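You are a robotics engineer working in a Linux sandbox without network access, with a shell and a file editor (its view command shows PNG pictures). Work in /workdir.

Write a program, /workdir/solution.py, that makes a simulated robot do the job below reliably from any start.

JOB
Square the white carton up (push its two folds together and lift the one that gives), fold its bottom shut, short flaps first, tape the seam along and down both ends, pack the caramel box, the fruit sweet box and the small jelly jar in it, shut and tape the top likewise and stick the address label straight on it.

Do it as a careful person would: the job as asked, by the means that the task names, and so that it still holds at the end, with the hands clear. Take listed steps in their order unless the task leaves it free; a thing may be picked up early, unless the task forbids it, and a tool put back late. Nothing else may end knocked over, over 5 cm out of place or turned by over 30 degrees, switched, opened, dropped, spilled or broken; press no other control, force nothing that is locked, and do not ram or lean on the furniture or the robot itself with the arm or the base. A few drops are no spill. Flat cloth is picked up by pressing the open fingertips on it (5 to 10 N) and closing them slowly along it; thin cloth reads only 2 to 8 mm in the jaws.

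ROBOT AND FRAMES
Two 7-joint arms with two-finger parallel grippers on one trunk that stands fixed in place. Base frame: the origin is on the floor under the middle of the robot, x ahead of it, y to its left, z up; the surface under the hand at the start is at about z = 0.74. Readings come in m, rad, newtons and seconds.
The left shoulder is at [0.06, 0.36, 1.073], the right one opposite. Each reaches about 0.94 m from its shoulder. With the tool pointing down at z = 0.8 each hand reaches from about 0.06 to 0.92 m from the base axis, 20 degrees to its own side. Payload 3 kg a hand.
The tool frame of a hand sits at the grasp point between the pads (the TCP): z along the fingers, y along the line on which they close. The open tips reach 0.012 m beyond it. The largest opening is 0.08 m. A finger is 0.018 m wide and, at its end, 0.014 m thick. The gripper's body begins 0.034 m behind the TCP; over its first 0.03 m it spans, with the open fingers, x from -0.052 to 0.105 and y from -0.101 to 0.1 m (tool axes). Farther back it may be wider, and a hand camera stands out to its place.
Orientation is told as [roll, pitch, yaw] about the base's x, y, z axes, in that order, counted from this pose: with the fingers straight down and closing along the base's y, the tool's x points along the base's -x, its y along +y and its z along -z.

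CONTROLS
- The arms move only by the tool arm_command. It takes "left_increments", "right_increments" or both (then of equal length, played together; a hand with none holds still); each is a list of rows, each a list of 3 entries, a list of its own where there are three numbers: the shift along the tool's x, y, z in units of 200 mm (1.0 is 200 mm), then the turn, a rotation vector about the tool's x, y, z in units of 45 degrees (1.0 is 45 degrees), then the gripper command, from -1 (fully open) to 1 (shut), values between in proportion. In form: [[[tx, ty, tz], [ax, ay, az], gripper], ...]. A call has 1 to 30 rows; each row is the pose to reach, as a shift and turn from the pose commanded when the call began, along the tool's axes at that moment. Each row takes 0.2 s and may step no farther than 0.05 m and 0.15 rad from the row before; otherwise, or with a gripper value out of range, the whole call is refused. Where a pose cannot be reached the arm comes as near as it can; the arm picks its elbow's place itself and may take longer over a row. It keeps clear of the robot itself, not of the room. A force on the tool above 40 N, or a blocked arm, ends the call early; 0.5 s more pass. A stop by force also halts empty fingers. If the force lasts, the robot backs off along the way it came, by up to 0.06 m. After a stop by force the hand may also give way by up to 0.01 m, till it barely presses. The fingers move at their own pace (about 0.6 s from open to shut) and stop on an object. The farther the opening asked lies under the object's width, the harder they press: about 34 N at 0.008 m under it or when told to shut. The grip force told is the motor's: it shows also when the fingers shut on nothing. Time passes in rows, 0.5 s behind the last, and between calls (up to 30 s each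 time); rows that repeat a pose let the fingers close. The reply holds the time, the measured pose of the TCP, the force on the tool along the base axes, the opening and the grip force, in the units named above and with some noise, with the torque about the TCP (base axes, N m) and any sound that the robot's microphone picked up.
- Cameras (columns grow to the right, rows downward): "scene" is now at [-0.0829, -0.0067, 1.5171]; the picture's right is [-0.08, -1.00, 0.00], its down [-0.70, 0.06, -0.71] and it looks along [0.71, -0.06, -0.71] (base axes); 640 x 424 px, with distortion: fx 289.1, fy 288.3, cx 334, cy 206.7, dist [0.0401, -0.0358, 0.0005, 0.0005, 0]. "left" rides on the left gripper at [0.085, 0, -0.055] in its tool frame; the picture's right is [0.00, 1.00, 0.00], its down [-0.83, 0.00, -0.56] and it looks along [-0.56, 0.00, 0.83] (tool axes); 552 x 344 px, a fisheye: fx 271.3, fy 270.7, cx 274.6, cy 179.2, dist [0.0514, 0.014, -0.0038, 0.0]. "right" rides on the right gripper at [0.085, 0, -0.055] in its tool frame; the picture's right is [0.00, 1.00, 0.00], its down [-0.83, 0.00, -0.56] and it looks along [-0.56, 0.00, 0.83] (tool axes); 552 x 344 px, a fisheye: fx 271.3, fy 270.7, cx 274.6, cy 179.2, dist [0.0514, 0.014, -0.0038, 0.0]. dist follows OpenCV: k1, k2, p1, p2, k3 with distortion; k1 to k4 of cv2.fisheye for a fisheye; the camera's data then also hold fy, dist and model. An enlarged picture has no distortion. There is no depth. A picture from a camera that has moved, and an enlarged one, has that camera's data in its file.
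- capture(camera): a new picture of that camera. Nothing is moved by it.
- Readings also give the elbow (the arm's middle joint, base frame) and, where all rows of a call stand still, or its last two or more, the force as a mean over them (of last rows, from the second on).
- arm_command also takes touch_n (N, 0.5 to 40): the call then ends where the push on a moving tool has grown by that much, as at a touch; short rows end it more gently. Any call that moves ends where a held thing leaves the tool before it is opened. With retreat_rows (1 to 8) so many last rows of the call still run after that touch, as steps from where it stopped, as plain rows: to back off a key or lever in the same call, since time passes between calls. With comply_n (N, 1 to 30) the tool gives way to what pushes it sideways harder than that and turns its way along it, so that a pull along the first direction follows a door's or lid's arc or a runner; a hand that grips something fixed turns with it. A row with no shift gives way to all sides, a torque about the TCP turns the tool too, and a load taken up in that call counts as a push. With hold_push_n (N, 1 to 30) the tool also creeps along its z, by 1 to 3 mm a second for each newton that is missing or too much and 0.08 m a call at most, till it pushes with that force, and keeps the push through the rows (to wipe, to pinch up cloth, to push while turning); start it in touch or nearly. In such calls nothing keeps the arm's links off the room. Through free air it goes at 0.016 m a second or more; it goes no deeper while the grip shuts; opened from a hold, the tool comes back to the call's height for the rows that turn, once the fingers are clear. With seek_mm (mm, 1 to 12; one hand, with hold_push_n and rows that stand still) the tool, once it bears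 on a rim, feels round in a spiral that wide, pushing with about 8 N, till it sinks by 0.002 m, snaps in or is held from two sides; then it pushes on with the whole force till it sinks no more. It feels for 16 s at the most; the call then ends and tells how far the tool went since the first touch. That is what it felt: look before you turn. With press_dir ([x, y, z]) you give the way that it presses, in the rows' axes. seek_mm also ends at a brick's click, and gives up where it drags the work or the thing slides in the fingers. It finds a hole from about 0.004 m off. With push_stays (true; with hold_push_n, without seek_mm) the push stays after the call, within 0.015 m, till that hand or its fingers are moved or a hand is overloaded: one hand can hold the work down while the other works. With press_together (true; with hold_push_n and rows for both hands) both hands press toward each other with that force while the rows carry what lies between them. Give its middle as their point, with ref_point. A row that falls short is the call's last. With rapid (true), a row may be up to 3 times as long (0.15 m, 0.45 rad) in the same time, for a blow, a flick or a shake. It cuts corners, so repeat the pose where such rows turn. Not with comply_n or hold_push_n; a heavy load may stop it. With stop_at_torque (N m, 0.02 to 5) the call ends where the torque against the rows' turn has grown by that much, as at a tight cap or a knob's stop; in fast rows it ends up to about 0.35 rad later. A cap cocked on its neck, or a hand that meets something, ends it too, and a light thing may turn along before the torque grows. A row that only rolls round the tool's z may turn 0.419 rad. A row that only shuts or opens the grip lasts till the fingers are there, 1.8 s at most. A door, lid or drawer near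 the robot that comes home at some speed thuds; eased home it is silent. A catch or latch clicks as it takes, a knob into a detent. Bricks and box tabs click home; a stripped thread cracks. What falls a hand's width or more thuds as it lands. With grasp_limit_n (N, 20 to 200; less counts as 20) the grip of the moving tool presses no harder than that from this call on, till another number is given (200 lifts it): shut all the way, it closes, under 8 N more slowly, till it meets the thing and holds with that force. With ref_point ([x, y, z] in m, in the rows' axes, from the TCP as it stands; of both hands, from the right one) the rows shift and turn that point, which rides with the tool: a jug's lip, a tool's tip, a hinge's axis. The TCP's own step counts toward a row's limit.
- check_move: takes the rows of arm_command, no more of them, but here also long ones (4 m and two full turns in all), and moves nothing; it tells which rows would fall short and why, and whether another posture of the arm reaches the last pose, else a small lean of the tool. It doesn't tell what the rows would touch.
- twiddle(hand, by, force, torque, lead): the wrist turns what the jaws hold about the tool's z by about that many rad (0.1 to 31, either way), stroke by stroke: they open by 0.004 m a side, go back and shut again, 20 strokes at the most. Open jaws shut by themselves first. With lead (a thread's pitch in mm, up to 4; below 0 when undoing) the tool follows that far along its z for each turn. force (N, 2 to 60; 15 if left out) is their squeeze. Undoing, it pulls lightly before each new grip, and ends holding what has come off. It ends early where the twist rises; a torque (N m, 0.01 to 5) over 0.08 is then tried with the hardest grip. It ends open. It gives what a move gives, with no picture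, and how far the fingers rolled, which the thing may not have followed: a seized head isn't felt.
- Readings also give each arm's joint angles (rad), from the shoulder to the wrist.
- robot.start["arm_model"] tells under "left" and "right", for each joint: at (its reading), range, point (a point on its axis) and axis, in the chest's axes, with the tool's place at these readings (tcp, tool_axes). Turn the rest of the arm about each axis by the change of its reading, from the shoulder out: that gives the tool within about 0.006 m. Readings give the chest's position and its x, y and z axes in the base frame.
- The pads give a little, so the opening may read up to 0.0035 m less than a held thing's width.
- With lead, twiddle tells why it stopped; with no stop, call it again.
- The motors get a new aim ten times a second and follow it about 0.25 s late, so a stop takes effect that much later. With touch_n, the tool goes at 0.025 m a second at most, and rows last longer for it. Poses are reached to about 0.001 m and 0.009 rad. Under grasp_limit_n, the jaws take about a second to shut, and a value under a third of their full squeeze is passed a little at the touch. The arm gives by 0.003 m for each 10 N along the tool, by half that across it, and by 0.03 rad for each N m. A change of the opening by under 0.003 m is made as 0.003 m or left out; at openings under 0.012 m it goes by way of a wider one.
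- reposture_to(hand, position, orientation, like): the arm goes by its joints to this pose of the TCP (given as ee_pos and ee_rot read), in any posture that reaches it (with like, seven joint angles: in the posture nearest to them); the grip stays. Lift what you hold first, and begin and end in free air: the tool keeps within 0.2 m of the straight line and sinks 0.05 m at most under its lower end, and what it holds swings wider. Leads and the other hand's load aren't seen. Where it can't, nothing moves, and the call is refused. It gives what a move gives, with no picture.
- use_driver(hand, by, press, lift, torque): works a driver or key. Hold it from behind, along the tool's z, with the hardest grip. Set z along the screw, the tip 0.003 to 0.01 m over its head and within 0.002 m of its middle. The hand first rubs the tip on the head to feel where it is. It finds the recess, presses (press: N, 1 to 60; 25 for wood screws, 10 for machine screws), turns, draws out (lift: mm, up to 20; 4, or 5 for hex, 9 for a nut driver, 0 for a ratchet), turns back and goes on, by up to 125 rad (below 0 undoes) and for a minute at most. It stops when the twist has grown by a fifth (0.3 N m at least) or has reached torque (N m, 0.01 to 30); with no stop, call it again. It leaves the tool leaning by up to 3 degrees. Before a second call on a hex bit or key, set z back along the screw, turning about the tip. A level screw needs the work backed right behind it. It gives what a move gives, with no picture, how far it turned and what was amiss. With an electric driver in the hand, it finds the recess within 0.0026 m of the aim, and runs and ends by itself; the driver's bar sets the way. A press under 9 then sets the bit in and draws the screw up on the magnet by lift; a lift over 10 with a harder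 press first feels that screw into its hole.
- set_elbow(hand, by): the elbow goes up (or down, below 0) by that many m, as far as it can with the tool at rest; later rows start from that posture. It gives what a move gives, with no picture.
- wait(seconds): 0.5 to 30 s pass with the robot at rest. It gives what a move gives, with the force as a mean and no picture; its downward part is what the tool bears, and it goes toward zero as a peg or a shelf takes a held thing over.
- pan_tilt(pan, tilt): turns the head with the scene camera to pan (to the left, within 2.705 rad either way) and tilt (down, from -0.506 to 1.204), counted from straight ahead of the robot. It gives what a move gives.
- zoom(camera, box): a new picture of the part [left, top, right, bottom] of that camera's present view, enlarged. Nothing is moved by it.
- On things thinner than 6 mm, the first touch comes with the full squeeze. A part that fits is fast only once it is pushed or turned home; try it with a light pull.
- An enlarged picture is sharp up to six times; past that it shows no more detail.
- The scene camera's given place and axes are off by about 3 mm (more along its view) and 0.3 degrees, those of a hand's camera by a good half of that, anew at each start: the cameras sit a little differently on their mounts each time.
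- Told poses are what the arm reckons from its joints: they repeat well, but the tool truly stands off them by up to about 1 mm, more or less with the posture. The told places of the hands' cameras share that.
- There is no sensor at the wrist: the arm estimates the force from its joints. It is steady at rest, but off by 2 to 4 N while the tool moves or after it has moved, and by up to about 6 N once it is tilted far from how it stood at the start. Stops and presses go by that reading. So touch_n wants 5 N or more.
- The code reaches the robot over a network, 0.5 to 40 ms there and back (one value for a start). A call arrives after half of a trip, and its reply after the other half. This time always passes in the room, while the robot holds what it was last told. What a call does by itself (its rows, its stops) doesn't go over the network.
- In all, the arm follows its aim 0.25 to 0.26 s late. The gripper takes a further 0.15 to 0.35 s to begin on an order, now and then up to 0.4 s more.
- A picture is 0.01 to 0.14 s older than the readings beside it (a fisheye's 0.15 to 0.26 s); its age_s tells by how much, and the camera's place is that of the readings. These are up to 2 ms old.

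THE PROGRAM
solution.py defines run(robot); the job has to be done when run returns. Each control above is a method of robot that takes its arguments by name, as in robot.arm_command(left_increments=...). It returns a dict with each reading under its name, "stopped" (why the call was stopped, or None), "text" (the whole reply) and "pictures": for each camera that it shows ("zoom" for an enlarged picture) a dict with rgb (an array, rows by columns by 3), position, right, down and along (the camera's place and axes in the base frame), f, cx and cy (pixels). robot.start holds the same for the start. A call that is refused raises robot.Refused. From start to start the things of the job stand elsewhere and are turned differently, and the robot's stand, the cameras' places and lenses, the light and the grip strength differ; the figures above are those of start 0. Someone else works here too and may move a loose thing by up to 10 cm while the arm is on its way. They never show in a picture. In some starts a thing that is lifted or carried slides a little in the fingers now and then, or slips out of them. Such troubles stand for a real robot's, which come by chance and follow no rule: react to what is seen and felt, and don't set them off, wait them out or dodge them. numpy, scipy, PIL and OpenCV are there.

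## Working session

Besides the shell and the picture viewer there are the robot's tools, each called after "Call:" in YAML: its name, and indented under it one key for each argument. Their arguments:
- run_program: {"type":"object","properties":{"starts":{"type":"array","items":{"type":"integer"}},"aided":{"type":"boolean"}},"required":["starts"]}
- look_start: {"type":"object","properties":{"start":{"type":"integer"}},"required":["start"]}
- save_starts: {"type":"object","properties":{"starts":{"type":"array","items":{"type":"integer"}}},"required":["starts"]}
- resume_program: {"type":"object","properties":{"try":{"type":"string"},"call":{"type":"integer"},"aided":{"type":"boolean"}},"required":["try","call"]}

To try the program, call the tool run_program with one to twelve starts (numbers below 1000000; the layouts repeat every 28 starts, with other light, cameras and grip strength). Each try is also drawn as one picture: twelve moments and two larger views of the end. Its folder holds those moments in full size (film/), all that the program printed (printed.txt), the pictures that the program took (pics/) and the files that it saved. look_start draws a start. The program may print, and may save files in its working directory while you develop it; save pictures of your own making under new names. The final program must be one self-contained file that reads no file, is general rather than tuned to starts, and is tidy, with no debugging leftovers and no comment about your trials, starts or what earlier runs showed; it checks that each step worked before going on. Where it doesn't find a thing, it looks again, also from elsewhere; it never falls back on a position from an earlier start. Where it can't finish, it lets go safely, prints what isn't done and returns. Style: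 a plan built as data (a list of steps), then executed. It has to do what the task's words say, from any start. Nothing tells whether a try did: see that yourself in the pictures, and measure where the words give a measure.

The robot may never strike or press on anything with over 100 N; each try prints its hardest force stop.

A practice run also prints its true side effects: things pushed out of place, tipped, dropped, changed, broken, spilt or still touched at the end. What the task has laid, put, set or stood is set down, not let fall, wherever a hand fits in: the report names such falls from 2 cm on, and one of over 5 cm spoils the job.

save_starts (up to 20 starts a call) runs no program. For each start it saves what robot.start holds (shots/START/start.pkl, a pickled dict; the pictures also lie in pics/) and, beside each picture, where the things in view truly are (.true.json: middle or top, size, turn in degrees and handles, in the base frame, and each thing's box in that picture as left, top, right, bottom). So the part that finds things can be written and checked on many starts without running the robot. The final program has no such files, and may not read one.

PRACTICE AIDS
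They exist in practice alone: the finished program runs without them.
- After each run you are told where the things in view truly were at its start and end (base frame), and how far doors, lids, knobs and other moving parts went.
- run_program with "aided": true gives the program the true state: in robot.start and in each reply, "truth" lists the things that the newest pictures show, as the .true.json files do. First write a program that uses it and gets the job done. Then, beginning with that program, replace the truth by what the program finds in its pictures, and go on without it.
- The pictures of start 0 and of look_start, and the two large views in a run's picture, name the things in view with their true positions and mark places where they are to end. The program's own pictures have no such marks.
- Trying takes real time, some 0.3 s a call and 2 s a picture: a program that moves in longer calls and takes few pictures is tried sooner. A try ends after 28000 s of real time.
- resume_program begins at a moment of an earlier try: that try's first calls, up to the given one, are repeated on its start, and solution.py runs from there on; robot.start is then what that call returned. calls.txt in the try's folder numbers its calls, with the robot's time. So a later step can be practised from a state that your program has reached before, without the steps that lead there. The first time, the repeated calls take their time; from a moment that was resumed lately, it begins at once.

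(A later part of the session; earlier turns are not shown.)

```bash
cd /workdir && wc -c src/* && cat src/g_steps.py
```

```text
  3934 src/a_geom.py
  5156 src/b_arm.py
 13961 src/c_rig.py
 11367 src/d_view.py
  7270 src/d_wthings.py
 14023 src/e_paths.py
 14765 src/f_job.py
 35288 src/g_steps.py
  2485 src/h_plan.py
108249 total
# ---------------------------------------------------------------- the steps

SETTING_TIME = 20    # seconds for which a crease is held so that it springs back less
FIRM = 14    # the downward push, in N, that keeps the lying carton from sliding while it is bent
FARTHER = vec(0.012, 0.012, 0)    # a small step away from the right shoulder

# Where the flat carton is clear of the gun, where it is opened and where it then stands;
# where the gun lay, where it can be gripped, where it waits and whether that is elsewhere; balls that fill the room for the work.
Layout = namedtuple('Layout', 'clear flat bench home berth parking aside needed')


def footprint(place, x, y):
    """Points just over the table that fill these ranges."""
    return plane(placed([block(x, y, (0.01, 0.01))], laid(*place))[0], 0.02).reshape(-1, 3)


def survey(job):
    job.search(*list(THINGS)[1:])


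def gun_blocks(place):
    return placed(THINGS['tape gun'].blocks, laid(*place))


def gun_fits(rig, place, margin=0.014, play=0.0):
    """Whether the gun can lie at this place with so much play, and with a margin for the hand round its handle."""
    pose, grip = laid(*place), laid(*place) @ GUN_GRIP
    balls = np.vstack([[(*GUN_GRIP.at(*ball[:3]), ball[3] + margin) for ball in HAND_BALLS], GUN_BALLS + vec(0, 0, 0, play)])
    return ((rig.gaps(pose.all(balls), ['table', 'tape gun']) > balls[:, 3]).all()
            and (distance(rig.room['table'], pose.all(GUN_BALLS) - Z * 0.2) < -0.04).all()
            and bool(rig.imagine(['tape gun'], carried(GUN_BALLS, GUN_GRIP)).ways('right', [[above(grip), grip, grip + 0.01 * X]], ['arm', 'table'])))


def gun_lands(rig, place):
    """Whether the gun can be laid down at this place when it hangs by the end of its handle."""
    paths = [landing_path(laid(*place), camera) for camera in (1, -1)] if gun_fits(rig, place, 0.03, 0.03) else []
    return bool(paths) and all(rig.hand_gap('right', path, ['table', 'tape gun']) > 0.015 and rig.ways('right', [path], ['arm', 'table', 'tape gun'])
                               for path in paths)


def gun_berth(rig, near, reach=0.1, yaws=(0,), fits=gun_fits):
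    """The nearest place at which the gun fits."""
    for shift in sorted(product(steps(-reach, reach, 0.01), steps(-reach, reach, 0.01), yaws), key=lambda shift: norm(shift / vec(1, 1, 150))):
        if fits(rig, near + shift):
            return near + shift
    raise Unreachable('there is no room to grip the tape gun')


def gun_places(job):
    """Where the gun may be set down: where it waits, or else near there."""
    return [job.layout.parking + shift for shift in sorted(product((0, 0.03, 0.06), (0, 0.03, 0.06), (0, -20)), key=norm)]


def swept(rig, **ways):
    """The balls that the arms sweep low over the table along these ways."""
    balls = np.vstack([np.c_[middles.reshape(-1, 3), np.tile(radii, len(middles))]
                       for hand, way in ways.items() for middles, radii in [rig.balls(hand, way.track, way.opening)]])
    return balls[balls[:, 2] - balls[:, 3] < TABLE + 0.08]


def rehearse(rig, place):
    """How awkward the work is with the carton at this place, and the room that the arms need before it is packed."""
    gun, stages = carried(GUN_BALLS, GUN_GRIP), []
    for height in (BOTTOM_UP, UPRIGHT):
        bare, half, shut = (Carton(place, height, *flaps) for flaps in ((0, 0), (90, 0), (90, 90)))
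        legs = tape_legs(shut, GUN_GRIP)
        if height == BOTTOM_UP:
            stages += [(shut, [], flip_paths(shut))]
        else:
            stages += [(bare, [], {'left': [packing_path(bare, name, BERTHS[name].grip)], 'right': [[rest('right')]]}) for name in GOODS]
        stages += [(shut, gun, {'left': [path[1:] for path in steady_paths(shut)], 'right': [sum(legs, [])]}),
                   (shut, gun, {'left': [straddle_path(shut)], 'right': [sum(legs[:3], [])]}),
                   (half, [], long_flap_paths(half)), (bare, [], short_flap_paths(bare))]
    cost, needed = 0, []
    for carton, load, paths in stages:
        trial = rig.imagine(['tape gun'] if load else [], load, carton=carton.blocks())
        pairs = trial.pairs(paths, ['carton'])
        if not pairs:
            return np.inf, None
        cost += pairs[0].cost
        if carton.height == BOTTOM_UP:
            needed.append(swept(trial, left=pairs[0].left, right=pairs[0].right))
    return cost, np.vstack(needed)


def cheapest(options):
    return min(options, key=lambda option: option[0], default=(np.inf, None, None))


def choose_bench(rig, table, berth):
    """The best of the likely places for the standing carton: how awkward it is, the room that it needs, and the place."""
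    benches = [vec(*table.at(depth - 0.373, y, 0)[:2], yaw)
               for depth, y, yaw in product((0.105, 0.125, 0.145), steps(-0.4, 0.4, 0.025), (-49, -53, -57, -61))]
    benches.sort(key=lambda place: norm((place - (0.57, 0.35 * place[0] - 0.165, -56)) / (0.08, 0.06, 8)))
    free = (place for place in benches if place[1] < min(0.12, 0.8 * place[0] - 0.37)
            and rig.gaps(footprint(place, (-0.13, 0.13), (-0.09, 0.09)), ['table']).min() > 0.04
            and ('tape gun' not in rig.room or gun_fits(rig.imagine(carton=Carton(place - 0.015 * Y, BOTTOM_UP).blocks()), berth)))
    rated, found = ((*rehearse(rig, place), place) for place in islice(free, 40)), []
    for option in (option for option in rated if option[0] < np.inf):
        found.append(option)
        if cheapest(found)[0] < 9.4 + 0.4 * len(found):
            break
    return cheapest(found)


def flat_area(place):
    return footprint(place, FOLDS, (-0.14, 0.14))


def flat_places(rig, table, lying):
    """Places to which the flat carton can be slid from where it lies, the nearest first."""
    places = [vec(*table.at(depth - 0.373, y, 0)[:2], lying[2] + swing)
< truncated lines 181-469 >
    job.note_carton(short=min(92, 0.6 * angle))
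    if angle < 138:
        raise Failed('the short flaps catch on something')


def fold_long_flaps(job):
    rig = job.rig
    paths, carton = job.close_in(long_flap_paths), job.carton
    rig.play({hand: between(path, 0.006) for hand, path in paths.items()}, touch_n=18)
    angle = 5 * min(rig.progress(hand, path) for hand, path in paths.items()) - 5
    job.log('folded', angle)
    rig.retrace(paths, 14)
    if angle < 60:
        raise Failed('the long flaps catch on the short ones')
    rig.move_both({hand: rig.pose(hand) - carton.w * SIDE[hand] * 0.03 + Z * 0.04 for hand in HANDS})
    job.note_carton(long=45)


def slide_gun(job, goal):
    job.rig.park('left')
    if norm((goal - job.places['tape gun'])[:2]) > 0.012:
        job.slide('right', 'tape gun', goal, GUN_HUB, 10)


def hoist_gun(job, side):
    """Takes the gun, which has fallen this side up, to where it can be gripped."""
    def hoistable(rig, place):
        roomy = [[*path, path[-1] + 0.02 * X] for path in hoist_paths(laid(*place), side)
                 if rig.hand_gap('right', between(path), ['table', 'tape gun']) > 0.03]
        return rig.gaps(laid(*place).all(GUN_BALLS), ['table', 'tape gun', 'leaflet']).min() > 0.025 and rig.ways('right', roomy, ['tape gun'], 1)

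    rig = job.rig
    goal = laid(*gun_berth(rig, vec(0.6, -0.3, 0), 0.3, (0, 40, -40, 80, -80), gun_lands))
    slide_gun(job, gun_berth(rig, job.places['tape gun'], 0.2, fits=hoistable))
    paths = hoist_paths(laid(*job.places['tape gun']), side)
    index = rig.approach('right', paths, ['tape gun'], 0.05)
    if job.grasp('right', 'tape gun', *paths[index], 20):
        job.hold('right', 'tape gun', laid(*job.places['tape gun']).inverse() @ paths[index][1])
        rig.load['right'] = [(0, 0, z, 0.08) for z in (0.13, 0.23)]
        *landing, down = landing_path(goal, HOISTS[index][0] * side)
        rig.approach('right', [[*landing, down]], ['table', 'label', 'carton'])
        job.check_hold('right')
        job.log('hanging')
        rig.move('right', *landing, step=0.005, touch_n=15)
        job.lower('right', down, 0.002)
        job.log('landed')
        job.let_go('right', 0.05)
        job.rise('right', 0.1)
    job.find_fallen('tape gun')


def take_gun(job):
    if 'right' in job.held:
        return
    for tried in range(5):
        job.rig.park('left')
        if job.looks['tape gun'][0] is OVERTURNED_GUN:
            hoist_gun(job, -1)
            continue
        with suppress(Unreachable):
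            if not gun_fits(job.rig, job.places['tape gun'], 0.014 if job.tries else 0.007):
                slide_gun(job, gun_berth(job.rig, job.places['tape gun']))
            return job.take('right', 'tape gun', [GUN_GRIP])
        if tried % 2:
            hoist_gun(job, 1)
    raise Failed('the tape gun does not lie so that it can be taken')


def carry_gun(job, goal):
    take_gun(job)
    job.put('right', [goal])


def park_gun(job):
    if job.layout.aside:
        slide_carton(job, job.layout.clear)
        carry_gun(job, job.layout.parking)


def hold_down(job, path, force=25):
    rig = job.rig
    rig.move('left', path[-1] + Z * 0.004, step=0.004, touch_n=force)
    rig.press('left', [rig.pose('left')] * 5, -Z, force, push_stays=True)


def bear(job, aimed, pose, way, face):
    """Presses the roller this way on a face that should pass through the point; tells how much deeper the face lies."""
    rig, depth, shut = job.rig, 0, job.rig.width('right')
    for _ in range(6):
        goal = pose + way * depth
        rig.play({'right': between([aimed, goal], 0.003) + [goal]}, aimed)
        roller = (rig.pose('right') @ job.held['right'][1].inverse()).at(*GUN_ROLLER)
        found = (roller - face) @ way + ROLLER
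        found -= max(0, rig.width('right') - shut) * norm(np.cross(roller - rig.pose('right').p, way)) / PAD
        job.log('bear', found, job.gunlog())
        if found < depth + 0.002:
            return goal, found
        aimed, depth = goal, found
    raise Failed('the roller does not find the carton')


def roll(job, aimed, leg, shift):
    path = between([aimed, *(pose + shift for pose in leg)], 0.005)
    if job.rig.play({'right': path}, aimed, touch_n=20):
        raise Failed('the tape gun is caught')
    return path[-1]


def change_hold(job, ahead):
    """Moves the left hand from the seam to where the right arm does not meet it on the path ahead."""
    rig, paths = job.rig, steady_paths(job.carton)
    job.rise('left', 0.05)
    theirs = rig.balls('right', follow('right', between([rig.pose('right'), *ahead]), rig.joints('right')[None])[0][0, ::2])
    rated = [(way.cost + crowding(apart(*theirs, *rig.balls('left', way.track[-1:], way.opening))), way)
             for way in rig.ways('left', paths, ['carton'])]
    for cost, way in sorted(rated, key=lambda option: option[0])[:24:2]:
        if cost < np.inf and rig.travel('left', way):
            rig.jaws('left', way.opening)
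            job.log('steady', way.index, round(cost, 1), apart(*theirs, *rig.balls('left', follow('left', paths[way.index], rig.joints('left')[None])[0][0, -1:])).min())
            return hold_down(job, paths[way.index])
    raise Failed('the left hand finds no hold')


def check_gun(job):
    """Sees how far the gun has slid along its handle, and sets it down if that is too far to work with."""
    rig = job.rig
    job.check_hold('right')
    view, gun = rig.view('right'), rig.pose('right') @ GUN_GRIP.inverse()
    (slid, _), share = max((fit([view], lambda x, z: GUN_OUTLINE.moved(gun + gun.R @ (x, 0, z)), (guess, 0), vec(0.01, 0.005))
                            for guess in steps(-0.008, 0.04, 0.008)), key=lambda found: found[1])
    job.log('in hand', slid, share)
    job.hold('right', 'tape gun', GUN_GRIP - X * (slid if share > 0.33 else 0.05))
    if share < 0.33 or slid > 0.012:
        rig.park('left')
        job.put('right', gun_places(job), droop=0.12)
        raise Failed('the tape gun has slid in the fingers')


def poise_gun(job, tilt):
    """Takes the gun to where the tape begins; gives the last tilt, this one or a greater, that the arms have room for."""
    rig, carton = job.rig, job.carton
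    rig.park('left')
    shut = rig.imagine([], rig.load['right'], carton=carton.changed(long=90).blocks())
    holds = [path[1:] for path in steady_paths(carton)]
    options = [(last, shut.pairs({'left': holds, 'right': [sum(tape_legs(carton, GUN_GRIP, last), [])]}, ['carton'])) for last in steps(tilt, 34, 8)]
    _, last, pairs = cheapest((pairs[0].cost + 0.15 * last, last, pairs) for last, pairs in options if pairs)
    if not pairs or not any(rig.travel('right', way) for way in {pair.right.cost: pair.right for pair in pairs}.values()):
        raise Failed('the arms find no way to tape the carton')
    job.log('poised', round(last), round(pairs[0].cost, 1))
    return last


def tape_seam(job):
    rig = job.rig
    job.sight(['left'])
    carton, u, weak = job.carton, job.carton.u, ramp(rig.reading['right_grasp_force'], 34, 22)
    last = poise_gun(job, 26 - 14 * weak)
    check_gun(job)
    legs = tape_legs(carton, job.held['right'][1], last, 0.002 + 0.007 * weak + 0.002 * job.tries)
    rig.approach('left', [straddle_path(carton)], ['carton'])
    job.confirm([rig.view('left'), rig.view('scene')])
    hold_down(job, straddle_path(carton))
    job.note_carton(long=90)
    job.log('held', job.gunlog())
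    if rig.move('right', *legs[0], step=0.005, touch_n=12) and rig.progress('right', legs[0]) < 2:
        raise Failed('the tape gun meets something beside the carton')
    aimed, along = bear(job, rig.pose('right'), legs[1][0], -u, carton.at(LONG + CARD, 0, 0))
    shift = -u * along
    aimed = roll(job, aimed, legs[1], shift)
    aimed, down = bear(job, aimed, legs[2][0] + shift, -Z, carton.at(0, 0, 0))
    shift = shift - Z * down
    roll(job, aimed, legs[2], shift)
    change_hold(job, sum(legs[3:], []))
    aimed = roll(job, rig.pose('right'), legs[3], shift)
    aimed, along = bear(job, aimed, legs[4][0] + shift, u, carton.at(-LONG - CARD, 0, 0) + shift)
    roll(job, aimed, legs[4], shift + u * along)
    rig.move('right', *legs[5], step=0.004)
    job.rise('left', 0.05)


def put_gun(job):
    job.rig.park('left')
    if 'right' in job.held:
        job.put('right', gun_places(job), 5)


def shift_parcel(job):
    """Pushes the taped carton to the left if it stands where the gun belongs."""
    left = laid(*job.places['table']).R[:, 1]
    by = next((by for by in steps(0, 0.3, 0.02)
               if gun_fits(job.rig.imagine(carton=job.carton.changed(place=job.carton.place + left * by).blocks()), job.layout.berth)), 0)
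    if by:
        job.log('benches', 'parcel', round(by, 2))
        job.bench = job.carton.place + left * (by + 0.04)
        job.sight()


def fetch_gun(job):
    if job.layout.aside:
        carry_gun(job, job.layout.berth)


def return_gun(job):
    slide_gun(job, job.layout.home)


def taped(view, carton, line):
    """Whether brown tape shows at each of these points of the seam."""
    brown = tint(view.colours(np.array(line)[:, None] + vec(-0.055, -0.012, 0.012, 0.055)[:, None] * carton.w), 0, 2)
    return brown[:, 1:3].min(1) - brown[:, ::3].max(1) > 0.3


def check_tape(job):
    job.sight()
    rig, carton = job.rig, job.carton
    for hand in HANDS:
        out = SIDE[hand] * carton.u
        end = carton.pose.p + out * LONG
        rig.approach(hand, [[Pose(end + o * 0.12 + Z * 0.12, leaning(o, 12, o), 0.08)] for a in (0, 25, -25, 45, -45) for o in [turn(Z, a) @ out]],
                     dislike=0.1)
        line = [end - out * along for along in steps(0.01, LONG, 0.01)] + [end + out * CARD - Z * down for down in steps(0.012, 0.04, 0.007)]
        if not taped(rig.view(hand), carton, line).all():
            raise Failed('the tape does not cover the seam and both ends')


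def flip_carton(job):
    if job.carton.height == UPRIGHT:
        return
    rig = job.rig
    paths, carton = job.close_in(flip_paths), job.carton
    rig.move_both({hand: paths[hand][1] + carton.u * SIDE[hand] * 0.006 for hand in HANDS}, 0.006)
    rig.move_both({hand: paths[hand][1] for hand in HANDS}, 0.001, touch_n=8)
    rig.play({hand: [rig.pose(hand)] * 10 for hand in HANDS}, hold_push_n=14, press_together=True)
    rig.play({hand: rig.fitted(hand, paths[hand][1:-6], carton.u) for hand in HANDS}, hold_push_n=14, press_together=True)
    job.log('low')
    rig.play({hand: rig.fitted(hand, paths[hand][-7:-1], carton.u) for hand in HANDS}, hold_push_n=14, press_together=True, touch_n=10)
    job.log('down')
    rig.move_both({hand: paths[hand][-1] for hand in HANDS}, 0.002)
    job.log('free')
    job.note_carton(height=UPRIGHT, short=0, long=0)


def check_upright(job):
    views = job.sight()
    shut = job.carton.changed(height=BOTTOM_UP)
    if taped(views[0], shut, [shut.at(along, 0, 0) for along in steps(-0.1, 0.1, 0.02)]).mean() > 0.7:
        job.note_carton(height=BOTTOM_UP, short=90, long=90)
        raise Failed('the carton still stands bottom up')


def pack(job, name):
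    rig = job.rig
    if 'left' not in job.held:
        if not packable(rig, name, job.places[name]):
            shift_goods(job, name, lambda spot: norm((spot - job.carton.place)[:2]) > 0.3)
        job.take('left', name, [BERTHS[name].grip])
    views = job.sight(['right'])
    rig.park('right')
    rig.approach('left', [packing_path(job.carton, name, job.held['left'][1])], ['carton', 'table'])
    job.check_hold('left')
    job.note_carton(place=job.confirm(views + [rig.view('left')]))
    path = packing_path(job.carton, name, job.held['left'][1])
    rig.move('left', *path[:-1], step=0.005, touch_n=8)
    high = job.lower('left', path[-1], 0.002)
    job.log('lowered', high)
    if high > 0.005 + 0.004 * job.tries:
        rig.move('left', *path[-3::-1], step=0.008)
        raise Failed('the %s catches on something in the carton' % name)
    job.let_go('left', GOODS[name][1] + 0.012)
    now = rig.pose('left')
    rig.move('left', now - now.R[:, 2] * 0.01 + Z * 0.01, step=0.003)
    rig.move('left', now + Z * 0.04, now + Z * 0.24, step=0.01)
    job.log('out', rig.view('left') and '', job.goodslog())


def take_label(job):
    rig = job.rig
    rig.park('left')
    styles = [style for style in PINCHES if any(way.cost < 1.5 for way in rig.ways('right', label_paths(job.carton, style), ['carton']))]
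    index, (over, before, pinch, lifted, away) = job.reach_for('right', 'label', lambda label: [pinch_path(label, style) for style in styles], 0.2)
    job.pinch = styles[index]
    job.log('benches', job.pinch)
    rig.move('right', over, before)
    rig.move('right', pinch, step=0.004, touch_n=8)
    rig.move('right', rig.pose('right') + (lifted.p - pinch.p), step=0.004)
    rig.jaws('right', 0, grasp_limit_n=200)
    job.log('pinched', rig.width('right'), job.labellog())
    rig.move('right', away.jaws(0), step=0.005)
    job.log('drawn', rig.width('right'), job.labellog())
    if rig.width('right') < 0.0003 and job.find('label', [rig.view('right')], around(job.places['label'], 0.02)):
        raise Failed('the label is still on its feeder')
    rig.load['right'] = [(x, 0, z, 0.03) for x in (-0.015, 0.015) for z in (0.035, 0.08)]


def stick_label(job):
    rig = job.rig
    job.sight(['left'])
    rig.park('left')
    paths = label_paths(job.carton, job.pinch)
    index = rig.approach('right', paths, ['carton'])
    over, *lay, away = paths[index]
    job.log('over', index, job.labellog())
    rig.move('right', over, *lay, step=0.004)
    job.log('laid')
    rig.jaws('right', 0.012)
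    rig.move('right', away.jaws(0.012), step=0.003)
    rig.load['right'] = []


def press_label(job):
    rig, carton = job.rig, job.carton
    rig.park('right')
    paths = [[tip_at(carton.at(along, LABEL_ASIDE, height), axes(-Z, s * carton.u), -Z, 0.03) for along in (-0.038, 0, 0.038) for height in (0.015, 0)]
             for s in (1, -1)]
    path = paths[rig.approach('left', [[path[0] + Z * 0.1, *path] for path in paths], ['carton'])]
    for over, touch in zip(path[::2], path[1::2]):
        rig.move('left', over)
        job.lower('left', touch, 0.004)
        rig.move('left', over)
    job.rise('left', 0.1)


def check_label(job):
    """Looks for the label's edges where it lies on the tape."""
    views, top = job.sight(), job.carton.pose
    outline = Outline(edges([(-0.057, -0.022, 0), (-0.057, -0.038, 0), (0.057, -0.038, 0), (0.057, -0.022, 0)], white_edge, 0.005, False))
    (_, _, askew), share = fit(views, lambda x, y, yaw: outline.moved(top @ Pose((x, y, 0), turn(Z, yaw))),
                               (0, LABEL_ASIDE, 0), vec(0.01, 0.01, 5), 0.014)
    job.log('label', job.stucklog(), askew, share)
    if share < 0.5 or abs(askew) > 6:
        raise Failed('the label does not lie straight on the top')


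def stand_clear(job):
    job.rig.park(*HANDS)
```

```bash
cd /workdir && cat src/f_job.py src/h_plan.py
```

```text
# ---------------------------------------------------------------- finding and handling things

BOTTOM_UP, UPRIGHT = 2 * HIGH + FLAP + CARD / 2, 2 * HIGH + CARD    # heights of the carton

# What can be carried: its width in the jaws, the grip that it bears, the turn after which it looks the same, balls that cover it.
Load = namedtuple('Load', 'width force period balls')
LOADS = {name: Load(width - 0.002, 20, 30 if name == JAR else 180,
                    [(x, 0, height / 2 + 0.008, width / 2 + 0.006) for x in np.linspace(-1, 1, 3) * (length - width) / 2])
         for name, (length, width, height) in GOODS.items()}
LOADS['tape gun'] = Load(0.022, 200, 360, GUN_BALLS)


def carried(balls, grip):
    return [(*grip.inverse().at(*ball[:3]), ball[3]) for ball in balls]


class Job:
    """What is known of the things on the table, and the ways of finding and handling them."""

    def __init__(self, robot):
        self.rig = Rig(robot)
        self.places = {}
        self.looks = {name: [thing] for name, thing in THINGS.items()}
        self.carton = None
        self.held = {}
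        self.layout = None
        self.bench = None
        self.pinch = None
        self.tries = 0

    def note(self, name, place):
        self.places[name] = vec(*place)
        self.rig.room[name] = placed(self.looks[name][0].blocks, laid(*place))

    def note_tube(self, x, y, yaw, angle):
        self.places['tube'] = vec(x, y, yaw, angle)
        self.rig.room['carton'] = placed([block((-0.135, 0.13 + 2 * WIDE * max(0, cos(angle))), (-0.14, 0.14), (0, 0.18))], laid(x, y, yaw))

    def note_carton(self, **changes):
        self.carton = self.carton.changed(**changes)
        self.rig.room['carton'] = self.carton.blocks()

    def find(self, name, views, area):
        """Looks for a thing within an area of these views; tells whether it is there."""
        under = ('table', 'flat carton') if name in GOODS else ('table',)
        others = [box for n in (*THINGS, 'carton') if n not in (name, *under) for box in self.rig.room.get(n, [])]
        found = [(*match(view, thing, outline, area, others), thing)
                 for view in views for thing in self.looks[name] for outline in thing.outlines]
        score, place, share, thing = max(found, key=lambda entry: entry[0] + 0.5 * entry[2])
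        self.log('find', name, place, score, share)
        if min(score, share) < thing.sure:
            return False
        self.looks[name].sort(key=lambda look: look is not thing)
        self.note(name, place)
        return True

    def log(self, *words):
        pass

    def search(self, *names, closely=False):
        """Looks for things all over the table: with the head, and then or instead closely with the hands."""
        rig = self.rig
        rig.park(*HANDS)
        whole = rig.view('scene')
        if 'table' not in self.places and not self.find('table', [whole], Box((0.88, 0, 0), np.eye(3), (0.2, 0.4, 0))):
            raise Failed('the table is not to be seen')
        table = laid(*self.places['table'])
        for name in names:
            rig.room.pop(name, None)

        def vantages():
            if not closely:
                yield [whole] + [rig.view('scene', [table.at(*p) for p in oblong(0.33, 0.45, 0, -0.07, y)]) for y in (0.25, -0.25)]
            for y in (0.45, 0.15, -0.15, -0.45):
                yield self.look_at(table.at(-0.15, y, 0), [HANDS[y < 0]])

        for views in vantages():
            names = [name for name in names if not self.find(name, views, Box(
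                table.at(0.1 if name == 'leaflet' else -0.1, 0, 0), table.R, (0.16 if name == 'leaflet' else 0.28, 0.68, 0)))]
            if not names:
                return
        raise Failed('the %s is not to be seen' % names[0])

    def find_fallen(self, name):
        """Looks for a thing that has fallen, and sees from close by which way up it lies."""
        self.looks[name] = [THINGS[name], *FALLEN.get(name, [])]
        self.search(name)
        for _ in range(2):
            self.find(name, self.look_at(laid(*self.places[name]).p, HANDS), around(self.places[name], 0.22))
        del self.looks[name][1:]

    def look_at(self, target, hands):
        """Views of the target from above, by those of the hands that get there, or else by the head."""
        rig, cameras = self.rig, []
        for hand in sorted(hands, key=lambda hand: norm(rig.pose(hand).p - target)):
            outs = [turn(Z, -SIDE[hand] * a) @ X for a in (140, 110, 170, 80)]
            with suppress(Unreachable):
                rig.approach(hand, [[Pose(target + out * 0.139 + Z * 0.277, axes(-Z, out), 0.08)] for out in outs], dislike=0.15)
                cameras.append(hand)
        return [rig.view(camera) for camera in sorted(cameras) or ['scene']]

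    def reach_for(self, hand, name, paths, dislike=0.0):
        """Takes the hand to a thing and looks at it from there, till it lies as expected; gives the path that was chosen."""
        for tried in range(4):
            expected = self.places[name]
            index = self.rig.approach(hand, paths(laid(*expected)), [name], dislike)
            if not self.find(name, [self.rig.view(hand)], around(expected, 0.13)):
                self.search(name, closely=tried % 2)
                continue
            swing = wrap(self.places[name][2] - expected[2], 180) * (name != JAR)
            self.note(name, (*self.places[name][:2], expected[2] + swing))
            if norm(self.places[name][:2] - expected[:2]) < 0.025 and abs(swing) < 8:
                return index, paths(laid(*self.places[name]))[index]
        raise Failed('the %s does not stay where it is' % name)

    def measure(self, views, place, doubt):
        """The carton's place near this one according to the views, and the share of its outline that they show there."""
        values, share = fit(views, self.carton.panels, [*place, 0, 0, 0, 0, 0], vec(doubt, doubt, 400 * doubt, 4, 4, 4, 4, 4), 0.008 + 0.8 * doubt)
        self.log('sight' if doubt > 0.01 else 'confirm', values, share)
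        return values[:3], share * (abs(values[3]) < 8)

    def sight(self, hands=HANDS):
        """Measures where the standing carton is, and pushes it back if it has left the place chosen for it."""
        rig = self.rig
        for tried in range(5):
            views = self.look_at(self.carton.at(0, 0, -0.03), hands)
            place, share = self.measure(views, self.carton.place, 0.02)
            if share < 0.75:
                place, share = max((place, share), self.measure(views, hunt(views[0], self.carton.panels, place), 0.02), key=lambda found: found[1])
            if share < 0.52:
                rig.park(*HANDS)
                self.note_carton(place=hunt(rig.view('scene'), self.carton.panels, self.carton.place))
                continue
            self.note_carton(place=place)
            if norm((place - self.bench) / (1, 1, 250)) < (0.015 if self.tries > 1 else 0.025) + 0.005 * tried or not self.push_carton():
                return views
        raise Failed('the carton does not stand as it should')

    def push_carton(self):
        """Pushes the standing carton toward its place, away from the table's edge first; tells whether a hand could do so."""
        rig, pushed = self.rig, False
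        u, w, _ = laid(*self.bench).R.T
        ahead = [(along * ((laid(*self.bench).p - self.carton.pose.p) @ along), along, axis) for along, axis in ((u, X), (w, Y))]
        for shift, along, axis in sorted(ahead, key=lambda option: -option[0][0]):
            goal = vec(*(self.carton.pose.p + shift)[:2], self.bench[2])
            if norm((goal - self.carton.place) / (1, 1, 250)) > 0.012:
                paths = push_paths(self.carton, goal, -np.sign(shift @ along) * axis)
                with suppress(Failed):
                    hand, index = rig.approach_either(paths, ['carton', 'pushed'])
                    *push, away = paths[index]
                    rig.move(hand, *push, step=0.005, touch_n=12)
                    self.log('pushed', hand, shift)
                    rig.move(hand, rig.pose(hand) + (away.p - push[-1].p))
                    self.note_carton(place=goal)
                    pushed = True
        return pushed

    def confirm(self, views):
        """Makes sure from these views that the carton still stands where it was measured, and gives its place in them."""
        place, share = self.measure(views, self.carton.place, 0.005)
        if share < 0.4 - 0.04 * self.tries or norm(place[:2] - self.carton.place[:2]) > 0.012 + 0.005 * self.tries:
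            raise Failed('the carton has moved')
        return place

    def close_in(self, paths):
        """Takes both hands to the carton; gives the path that each of them is to follow."""
        self.sight()
        chosen = self.rig.approach_both(paths(self.carton), ['carton'])
        self.confirm([self.rig.view(camera) for camera in (*HANDS, 'scene')])
        return chosen

    def lower(self, hand, goal, beyond=0.0, force=8):
        """Lowers the hand to the goal or till it touches; tells how far above the goal it ended."""
        rig = self.rig
        if rig.pose(hand).p[2] < goal.p[2] + 0.012 or not rig.move(hand, goal + Z * 0.01, step=0.005, touch_n=12):
            rig.move(hand, goal - Z * beyond, step=0.0013, touch_n=force)
        return rig.pose(hand).p[2] - goal.p[2]

    def rise(self, hand, by):
        self.rig.move(hand, self.rig.pose(hand) + Z * by)

    def drag(self, hand, path, force):
        """Presses the fingertips on a thing and slides it over the table; it turns only while it slides, so the way may have loops."""
        rig, (_, start, end, away) = self.rig, path
        loops = max(0, round((abs(heading(end.R @ start.R[0])) - 100 * norm(end.p - start.p)) / 4))
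        poses = [start, *between([start, end], 0.006, 0.009 if loops else 0.03)]
        rig.move(hand, start + Z * 0.015)
        self.lower(hand, start, 0.012, 6)
        rig.press(hand, [rig.pose(hand)] * 4, -Z, force)
        rig.press(hand, [pose + 0.008 * (turn(Z, a) @ X - X) for pose, a in zip(poses, np.linspace(0, 360 * loops, len(poses)))], -Z, force)
        rig.move(hand, away)

    def slide(self, hand, name, goal, point, force):
        """Drags a thing by this point of it till it lies at the goal."""
        for tried in range(3 * self.tries, 3 * self.tries + 5):
            _, path = self.reach_for(hand, name, lambda pose: drag_paths(pose, laid(*goal), point), 0.02)
            if norm(path[2].p - path[1].p) < 0.008 + 0.002 * tried and abs(wrap(self.places[name][2] - goal[2])) < 3 + tried:
                return
            self.drag(hand, path, force)
            self.note(name, goal)
        raise Failed('the %s does not slide along' % name)

    def grasp(self, hand, name, over, grip, up, force):
        """Comes down on a thing, shuts the jaws and lifts it; tells whether it came along."""
        rig, width = self.rig, LOADS[name].width
        rig.move(hand, over, between([over, grip], 0.011)[-6])
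        if self.lower(hand, grip) < 0.004:
            rig.jaws(hand, 0, grasp_limit_n=force)
            self.log('grasp', rig.width(hand))
            if abs(rig.width(hand) - width) < 0.007:
                lost = rig.move(hand, grip.jaws(0) + Z * 0.01, up.jaws(0), step=0.01)
                if not lost and abs(rig.width(hand) - width) < 0.007:
                    del rig.room[name]
                    return True
        rig.jaws(hand, grip.opening)
        rig.move(hand, up.jaws(grip.opening))
        return False

    def take(self, hand, name, grips, dislike=0.0, skews=(0,)):
        """Picks a thing up with one of these grips; jaws that come down askew turn it as they shut."""
        choices = [(grip, grip.turned(turn(Z, spin + skew), 0).jaws(0.08 if skew else grip.opening))
                   for skew in skews for grip in grips for spin in range(0, 360, LOADS[name].period)]
        for _ in range(4):
            index, (over, grip) = self.reach_for(hand, name, lambda pose: [[above(pose @ g), pose @ g] for _, g in choices], dislike)
            if self.grasp(hand, name, over, grip, over, LOADS[name].force):
                return self.hold(hand, name, choices[index][0])
        raise Failed('the %s cannot be gripped' % name)

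    def hold(self, hand, name, grip):
        self.held[hand] = name, grip
        self.rig.load[hand] = carried(LOADS[name].balls, grip)

    def check_hold(self, hand):
        name, _ = self.held[hand]
        if abs(self.rig.width(hand) - LOADS[name].width) > 0.01:
            self.let_go(hand, 0.08)
            self.find_fallen(name)
            raise Failed('the %s has slipped out of the hand' % name)

    def back_off(self):
        """Lifts the hands clear of whatever they are near, takes them aside, and looks for what they have lost."""
        rig = self.rig
        hands = sorted(HANDS, key=lambda hand: -rig.pose(hand).p[2])
        for hand, _ in product(hands, range(6)):
            with suppress(Failed):
                if rig.clearance(hand, rig.joints(hand)[None], ['arm'])[0] < 0.02:
                    rig.move(hand, rig.pose(hand) + Z * 0.05, step=0.005, touch_n=15)
        for hand in hands * 2:
            with suppress(Failed):
                rig.park(hand)
        for hand in list(self.held):
            with suppress(Failed):
                self.check_hold(hand)

    def give_up(self):
        """Sets down what the hands hold, each thing where it was taken from."""
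        for hand, (name, _) in list(self.held.items()):
            with suppress(Failed):
                self.put(hand, [self.places[name] + Z * spin for spin in range(0, 360, 90)])
        self.back_off()

    def let_go(self, hand, opening):
        self.rig.jaws(hand, opening)
        self.rig.load[hand] = []
        del self.held[hand]

    def put(self, hand, places, dislike=0.02, droop=0.0):
        """Sets what the hand holds, which may hang lower by so much, down at one of these places on the table."""
        name, grip = self.held[hand]
        paths = [[above(goal) + Z * droop, goal + Z * 0.012] for place in places for goal in [laid(*place) @ grip.jaws(0)]]
        index = self.rig.approach(hand, paths, dislike=dislike)
        over, near = paths[index]
        self.check_hold(hand)
        self.rig.move(hand, near + Z * 0.003, step=0.005, touch_n=15)
        self.lower(hand, near - Z * 0.012, 0.001)
        self.let_go(hand, grip.opening)
        self.note(name, places[index])
        self.rig.move(hand, over.jaws(grip.opening))


def around(place, reach):
    return Box((*place[:2], 0), np.eye(3), (reach, reach, 0))


def above(grip):
    """Where a hand waits before it goes to this grip."""
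    return grip + unit(Z - grip.R[:, 2]) * 0.1


# ---------------------------------------------------------------- the plan
# Each step: what it is, how it is done, and how many steps to go back if it fails.

Step = namedtuple('Step', 'what action back arguments', defaults=(0, ()))
PLAN = [
    Step('look the table over', survey),
    Step('choose where to work', plan_places, 1),
    Step('set the goods aside', clear_goods),
    Step('set the tape gun aside', park_gun),
    Step('slide the flat carton between the hands', slide_carton),
    Step('open the carton', open_carton, 1),
    Step('square the carton', square_carton, 2),
    Step('stand the carton bottom up', stand_carton_up, 1),
    Step('fold the short bottom flaps', fold_short_flaps),
    Step('fold the long bottom flaps', fold_long_flaps, 1),
    Step('take the tape gun', take_gun),
    Step('tape the bottom', tape_seam, 1),
    Step('put the tape gun down', put_gun),
    Step('check the bottom tape', check_tape, 3),
    Step('turn the carton upright', flip_carton),
    Step('check that it stands upright', check_upright, 1),
    Step('pack the caramel box', pack, 0, [CARAMEL]),
    Step('pack the fruit sweet box', pack, 0, [FRUIT]),
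    Step('pack the jelly jar', pack, 0, [JAR]),
    Step('fold the short top flaps', fold_short_flaps),
    Step('fold the long top flaps', fold_long_flaps, 1),
    Step('take the tape gun again', take_gun),
    Step('tape the top', tape_seam, 1),
    Step('put the tape gun down again', put_gun),
    Step('check the top tape', check_tape, 3),
    Step('slide the parcel aside', shift_parcel),
    Step('fetch the tape gun', fetch_gun),
    Step('slide the tape gun back', return_gun),
    Step('take the label', take_label),
    Step('stick the label on', stick_label),
    Step('press the label down', press_label),
    Step('check the label', check_label, 3),
    Step('take the hands away', stand_clear),
]
TRIES = 4


def run(robot):
    job, at, failures = Job(robot), 0, [0] * len(PLAN)
    while at < len(PLAN):
        step, job.tries = PLAN[at], max(failures[at:])
        try:
            step.action(job, *step.arguments)
            at += 1
        except (Failed, robot.Refused) as why:
            print('Could not %s: %s.' % (step.what, why))
            failures[at] += 1
            job.back_off()
            if failures[at] == TRIES:
                job.give_up()
                print('Not done: %s.' % '; '.join(step.what for step in PLAN[at:]))
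                return
            at -= step.back
```

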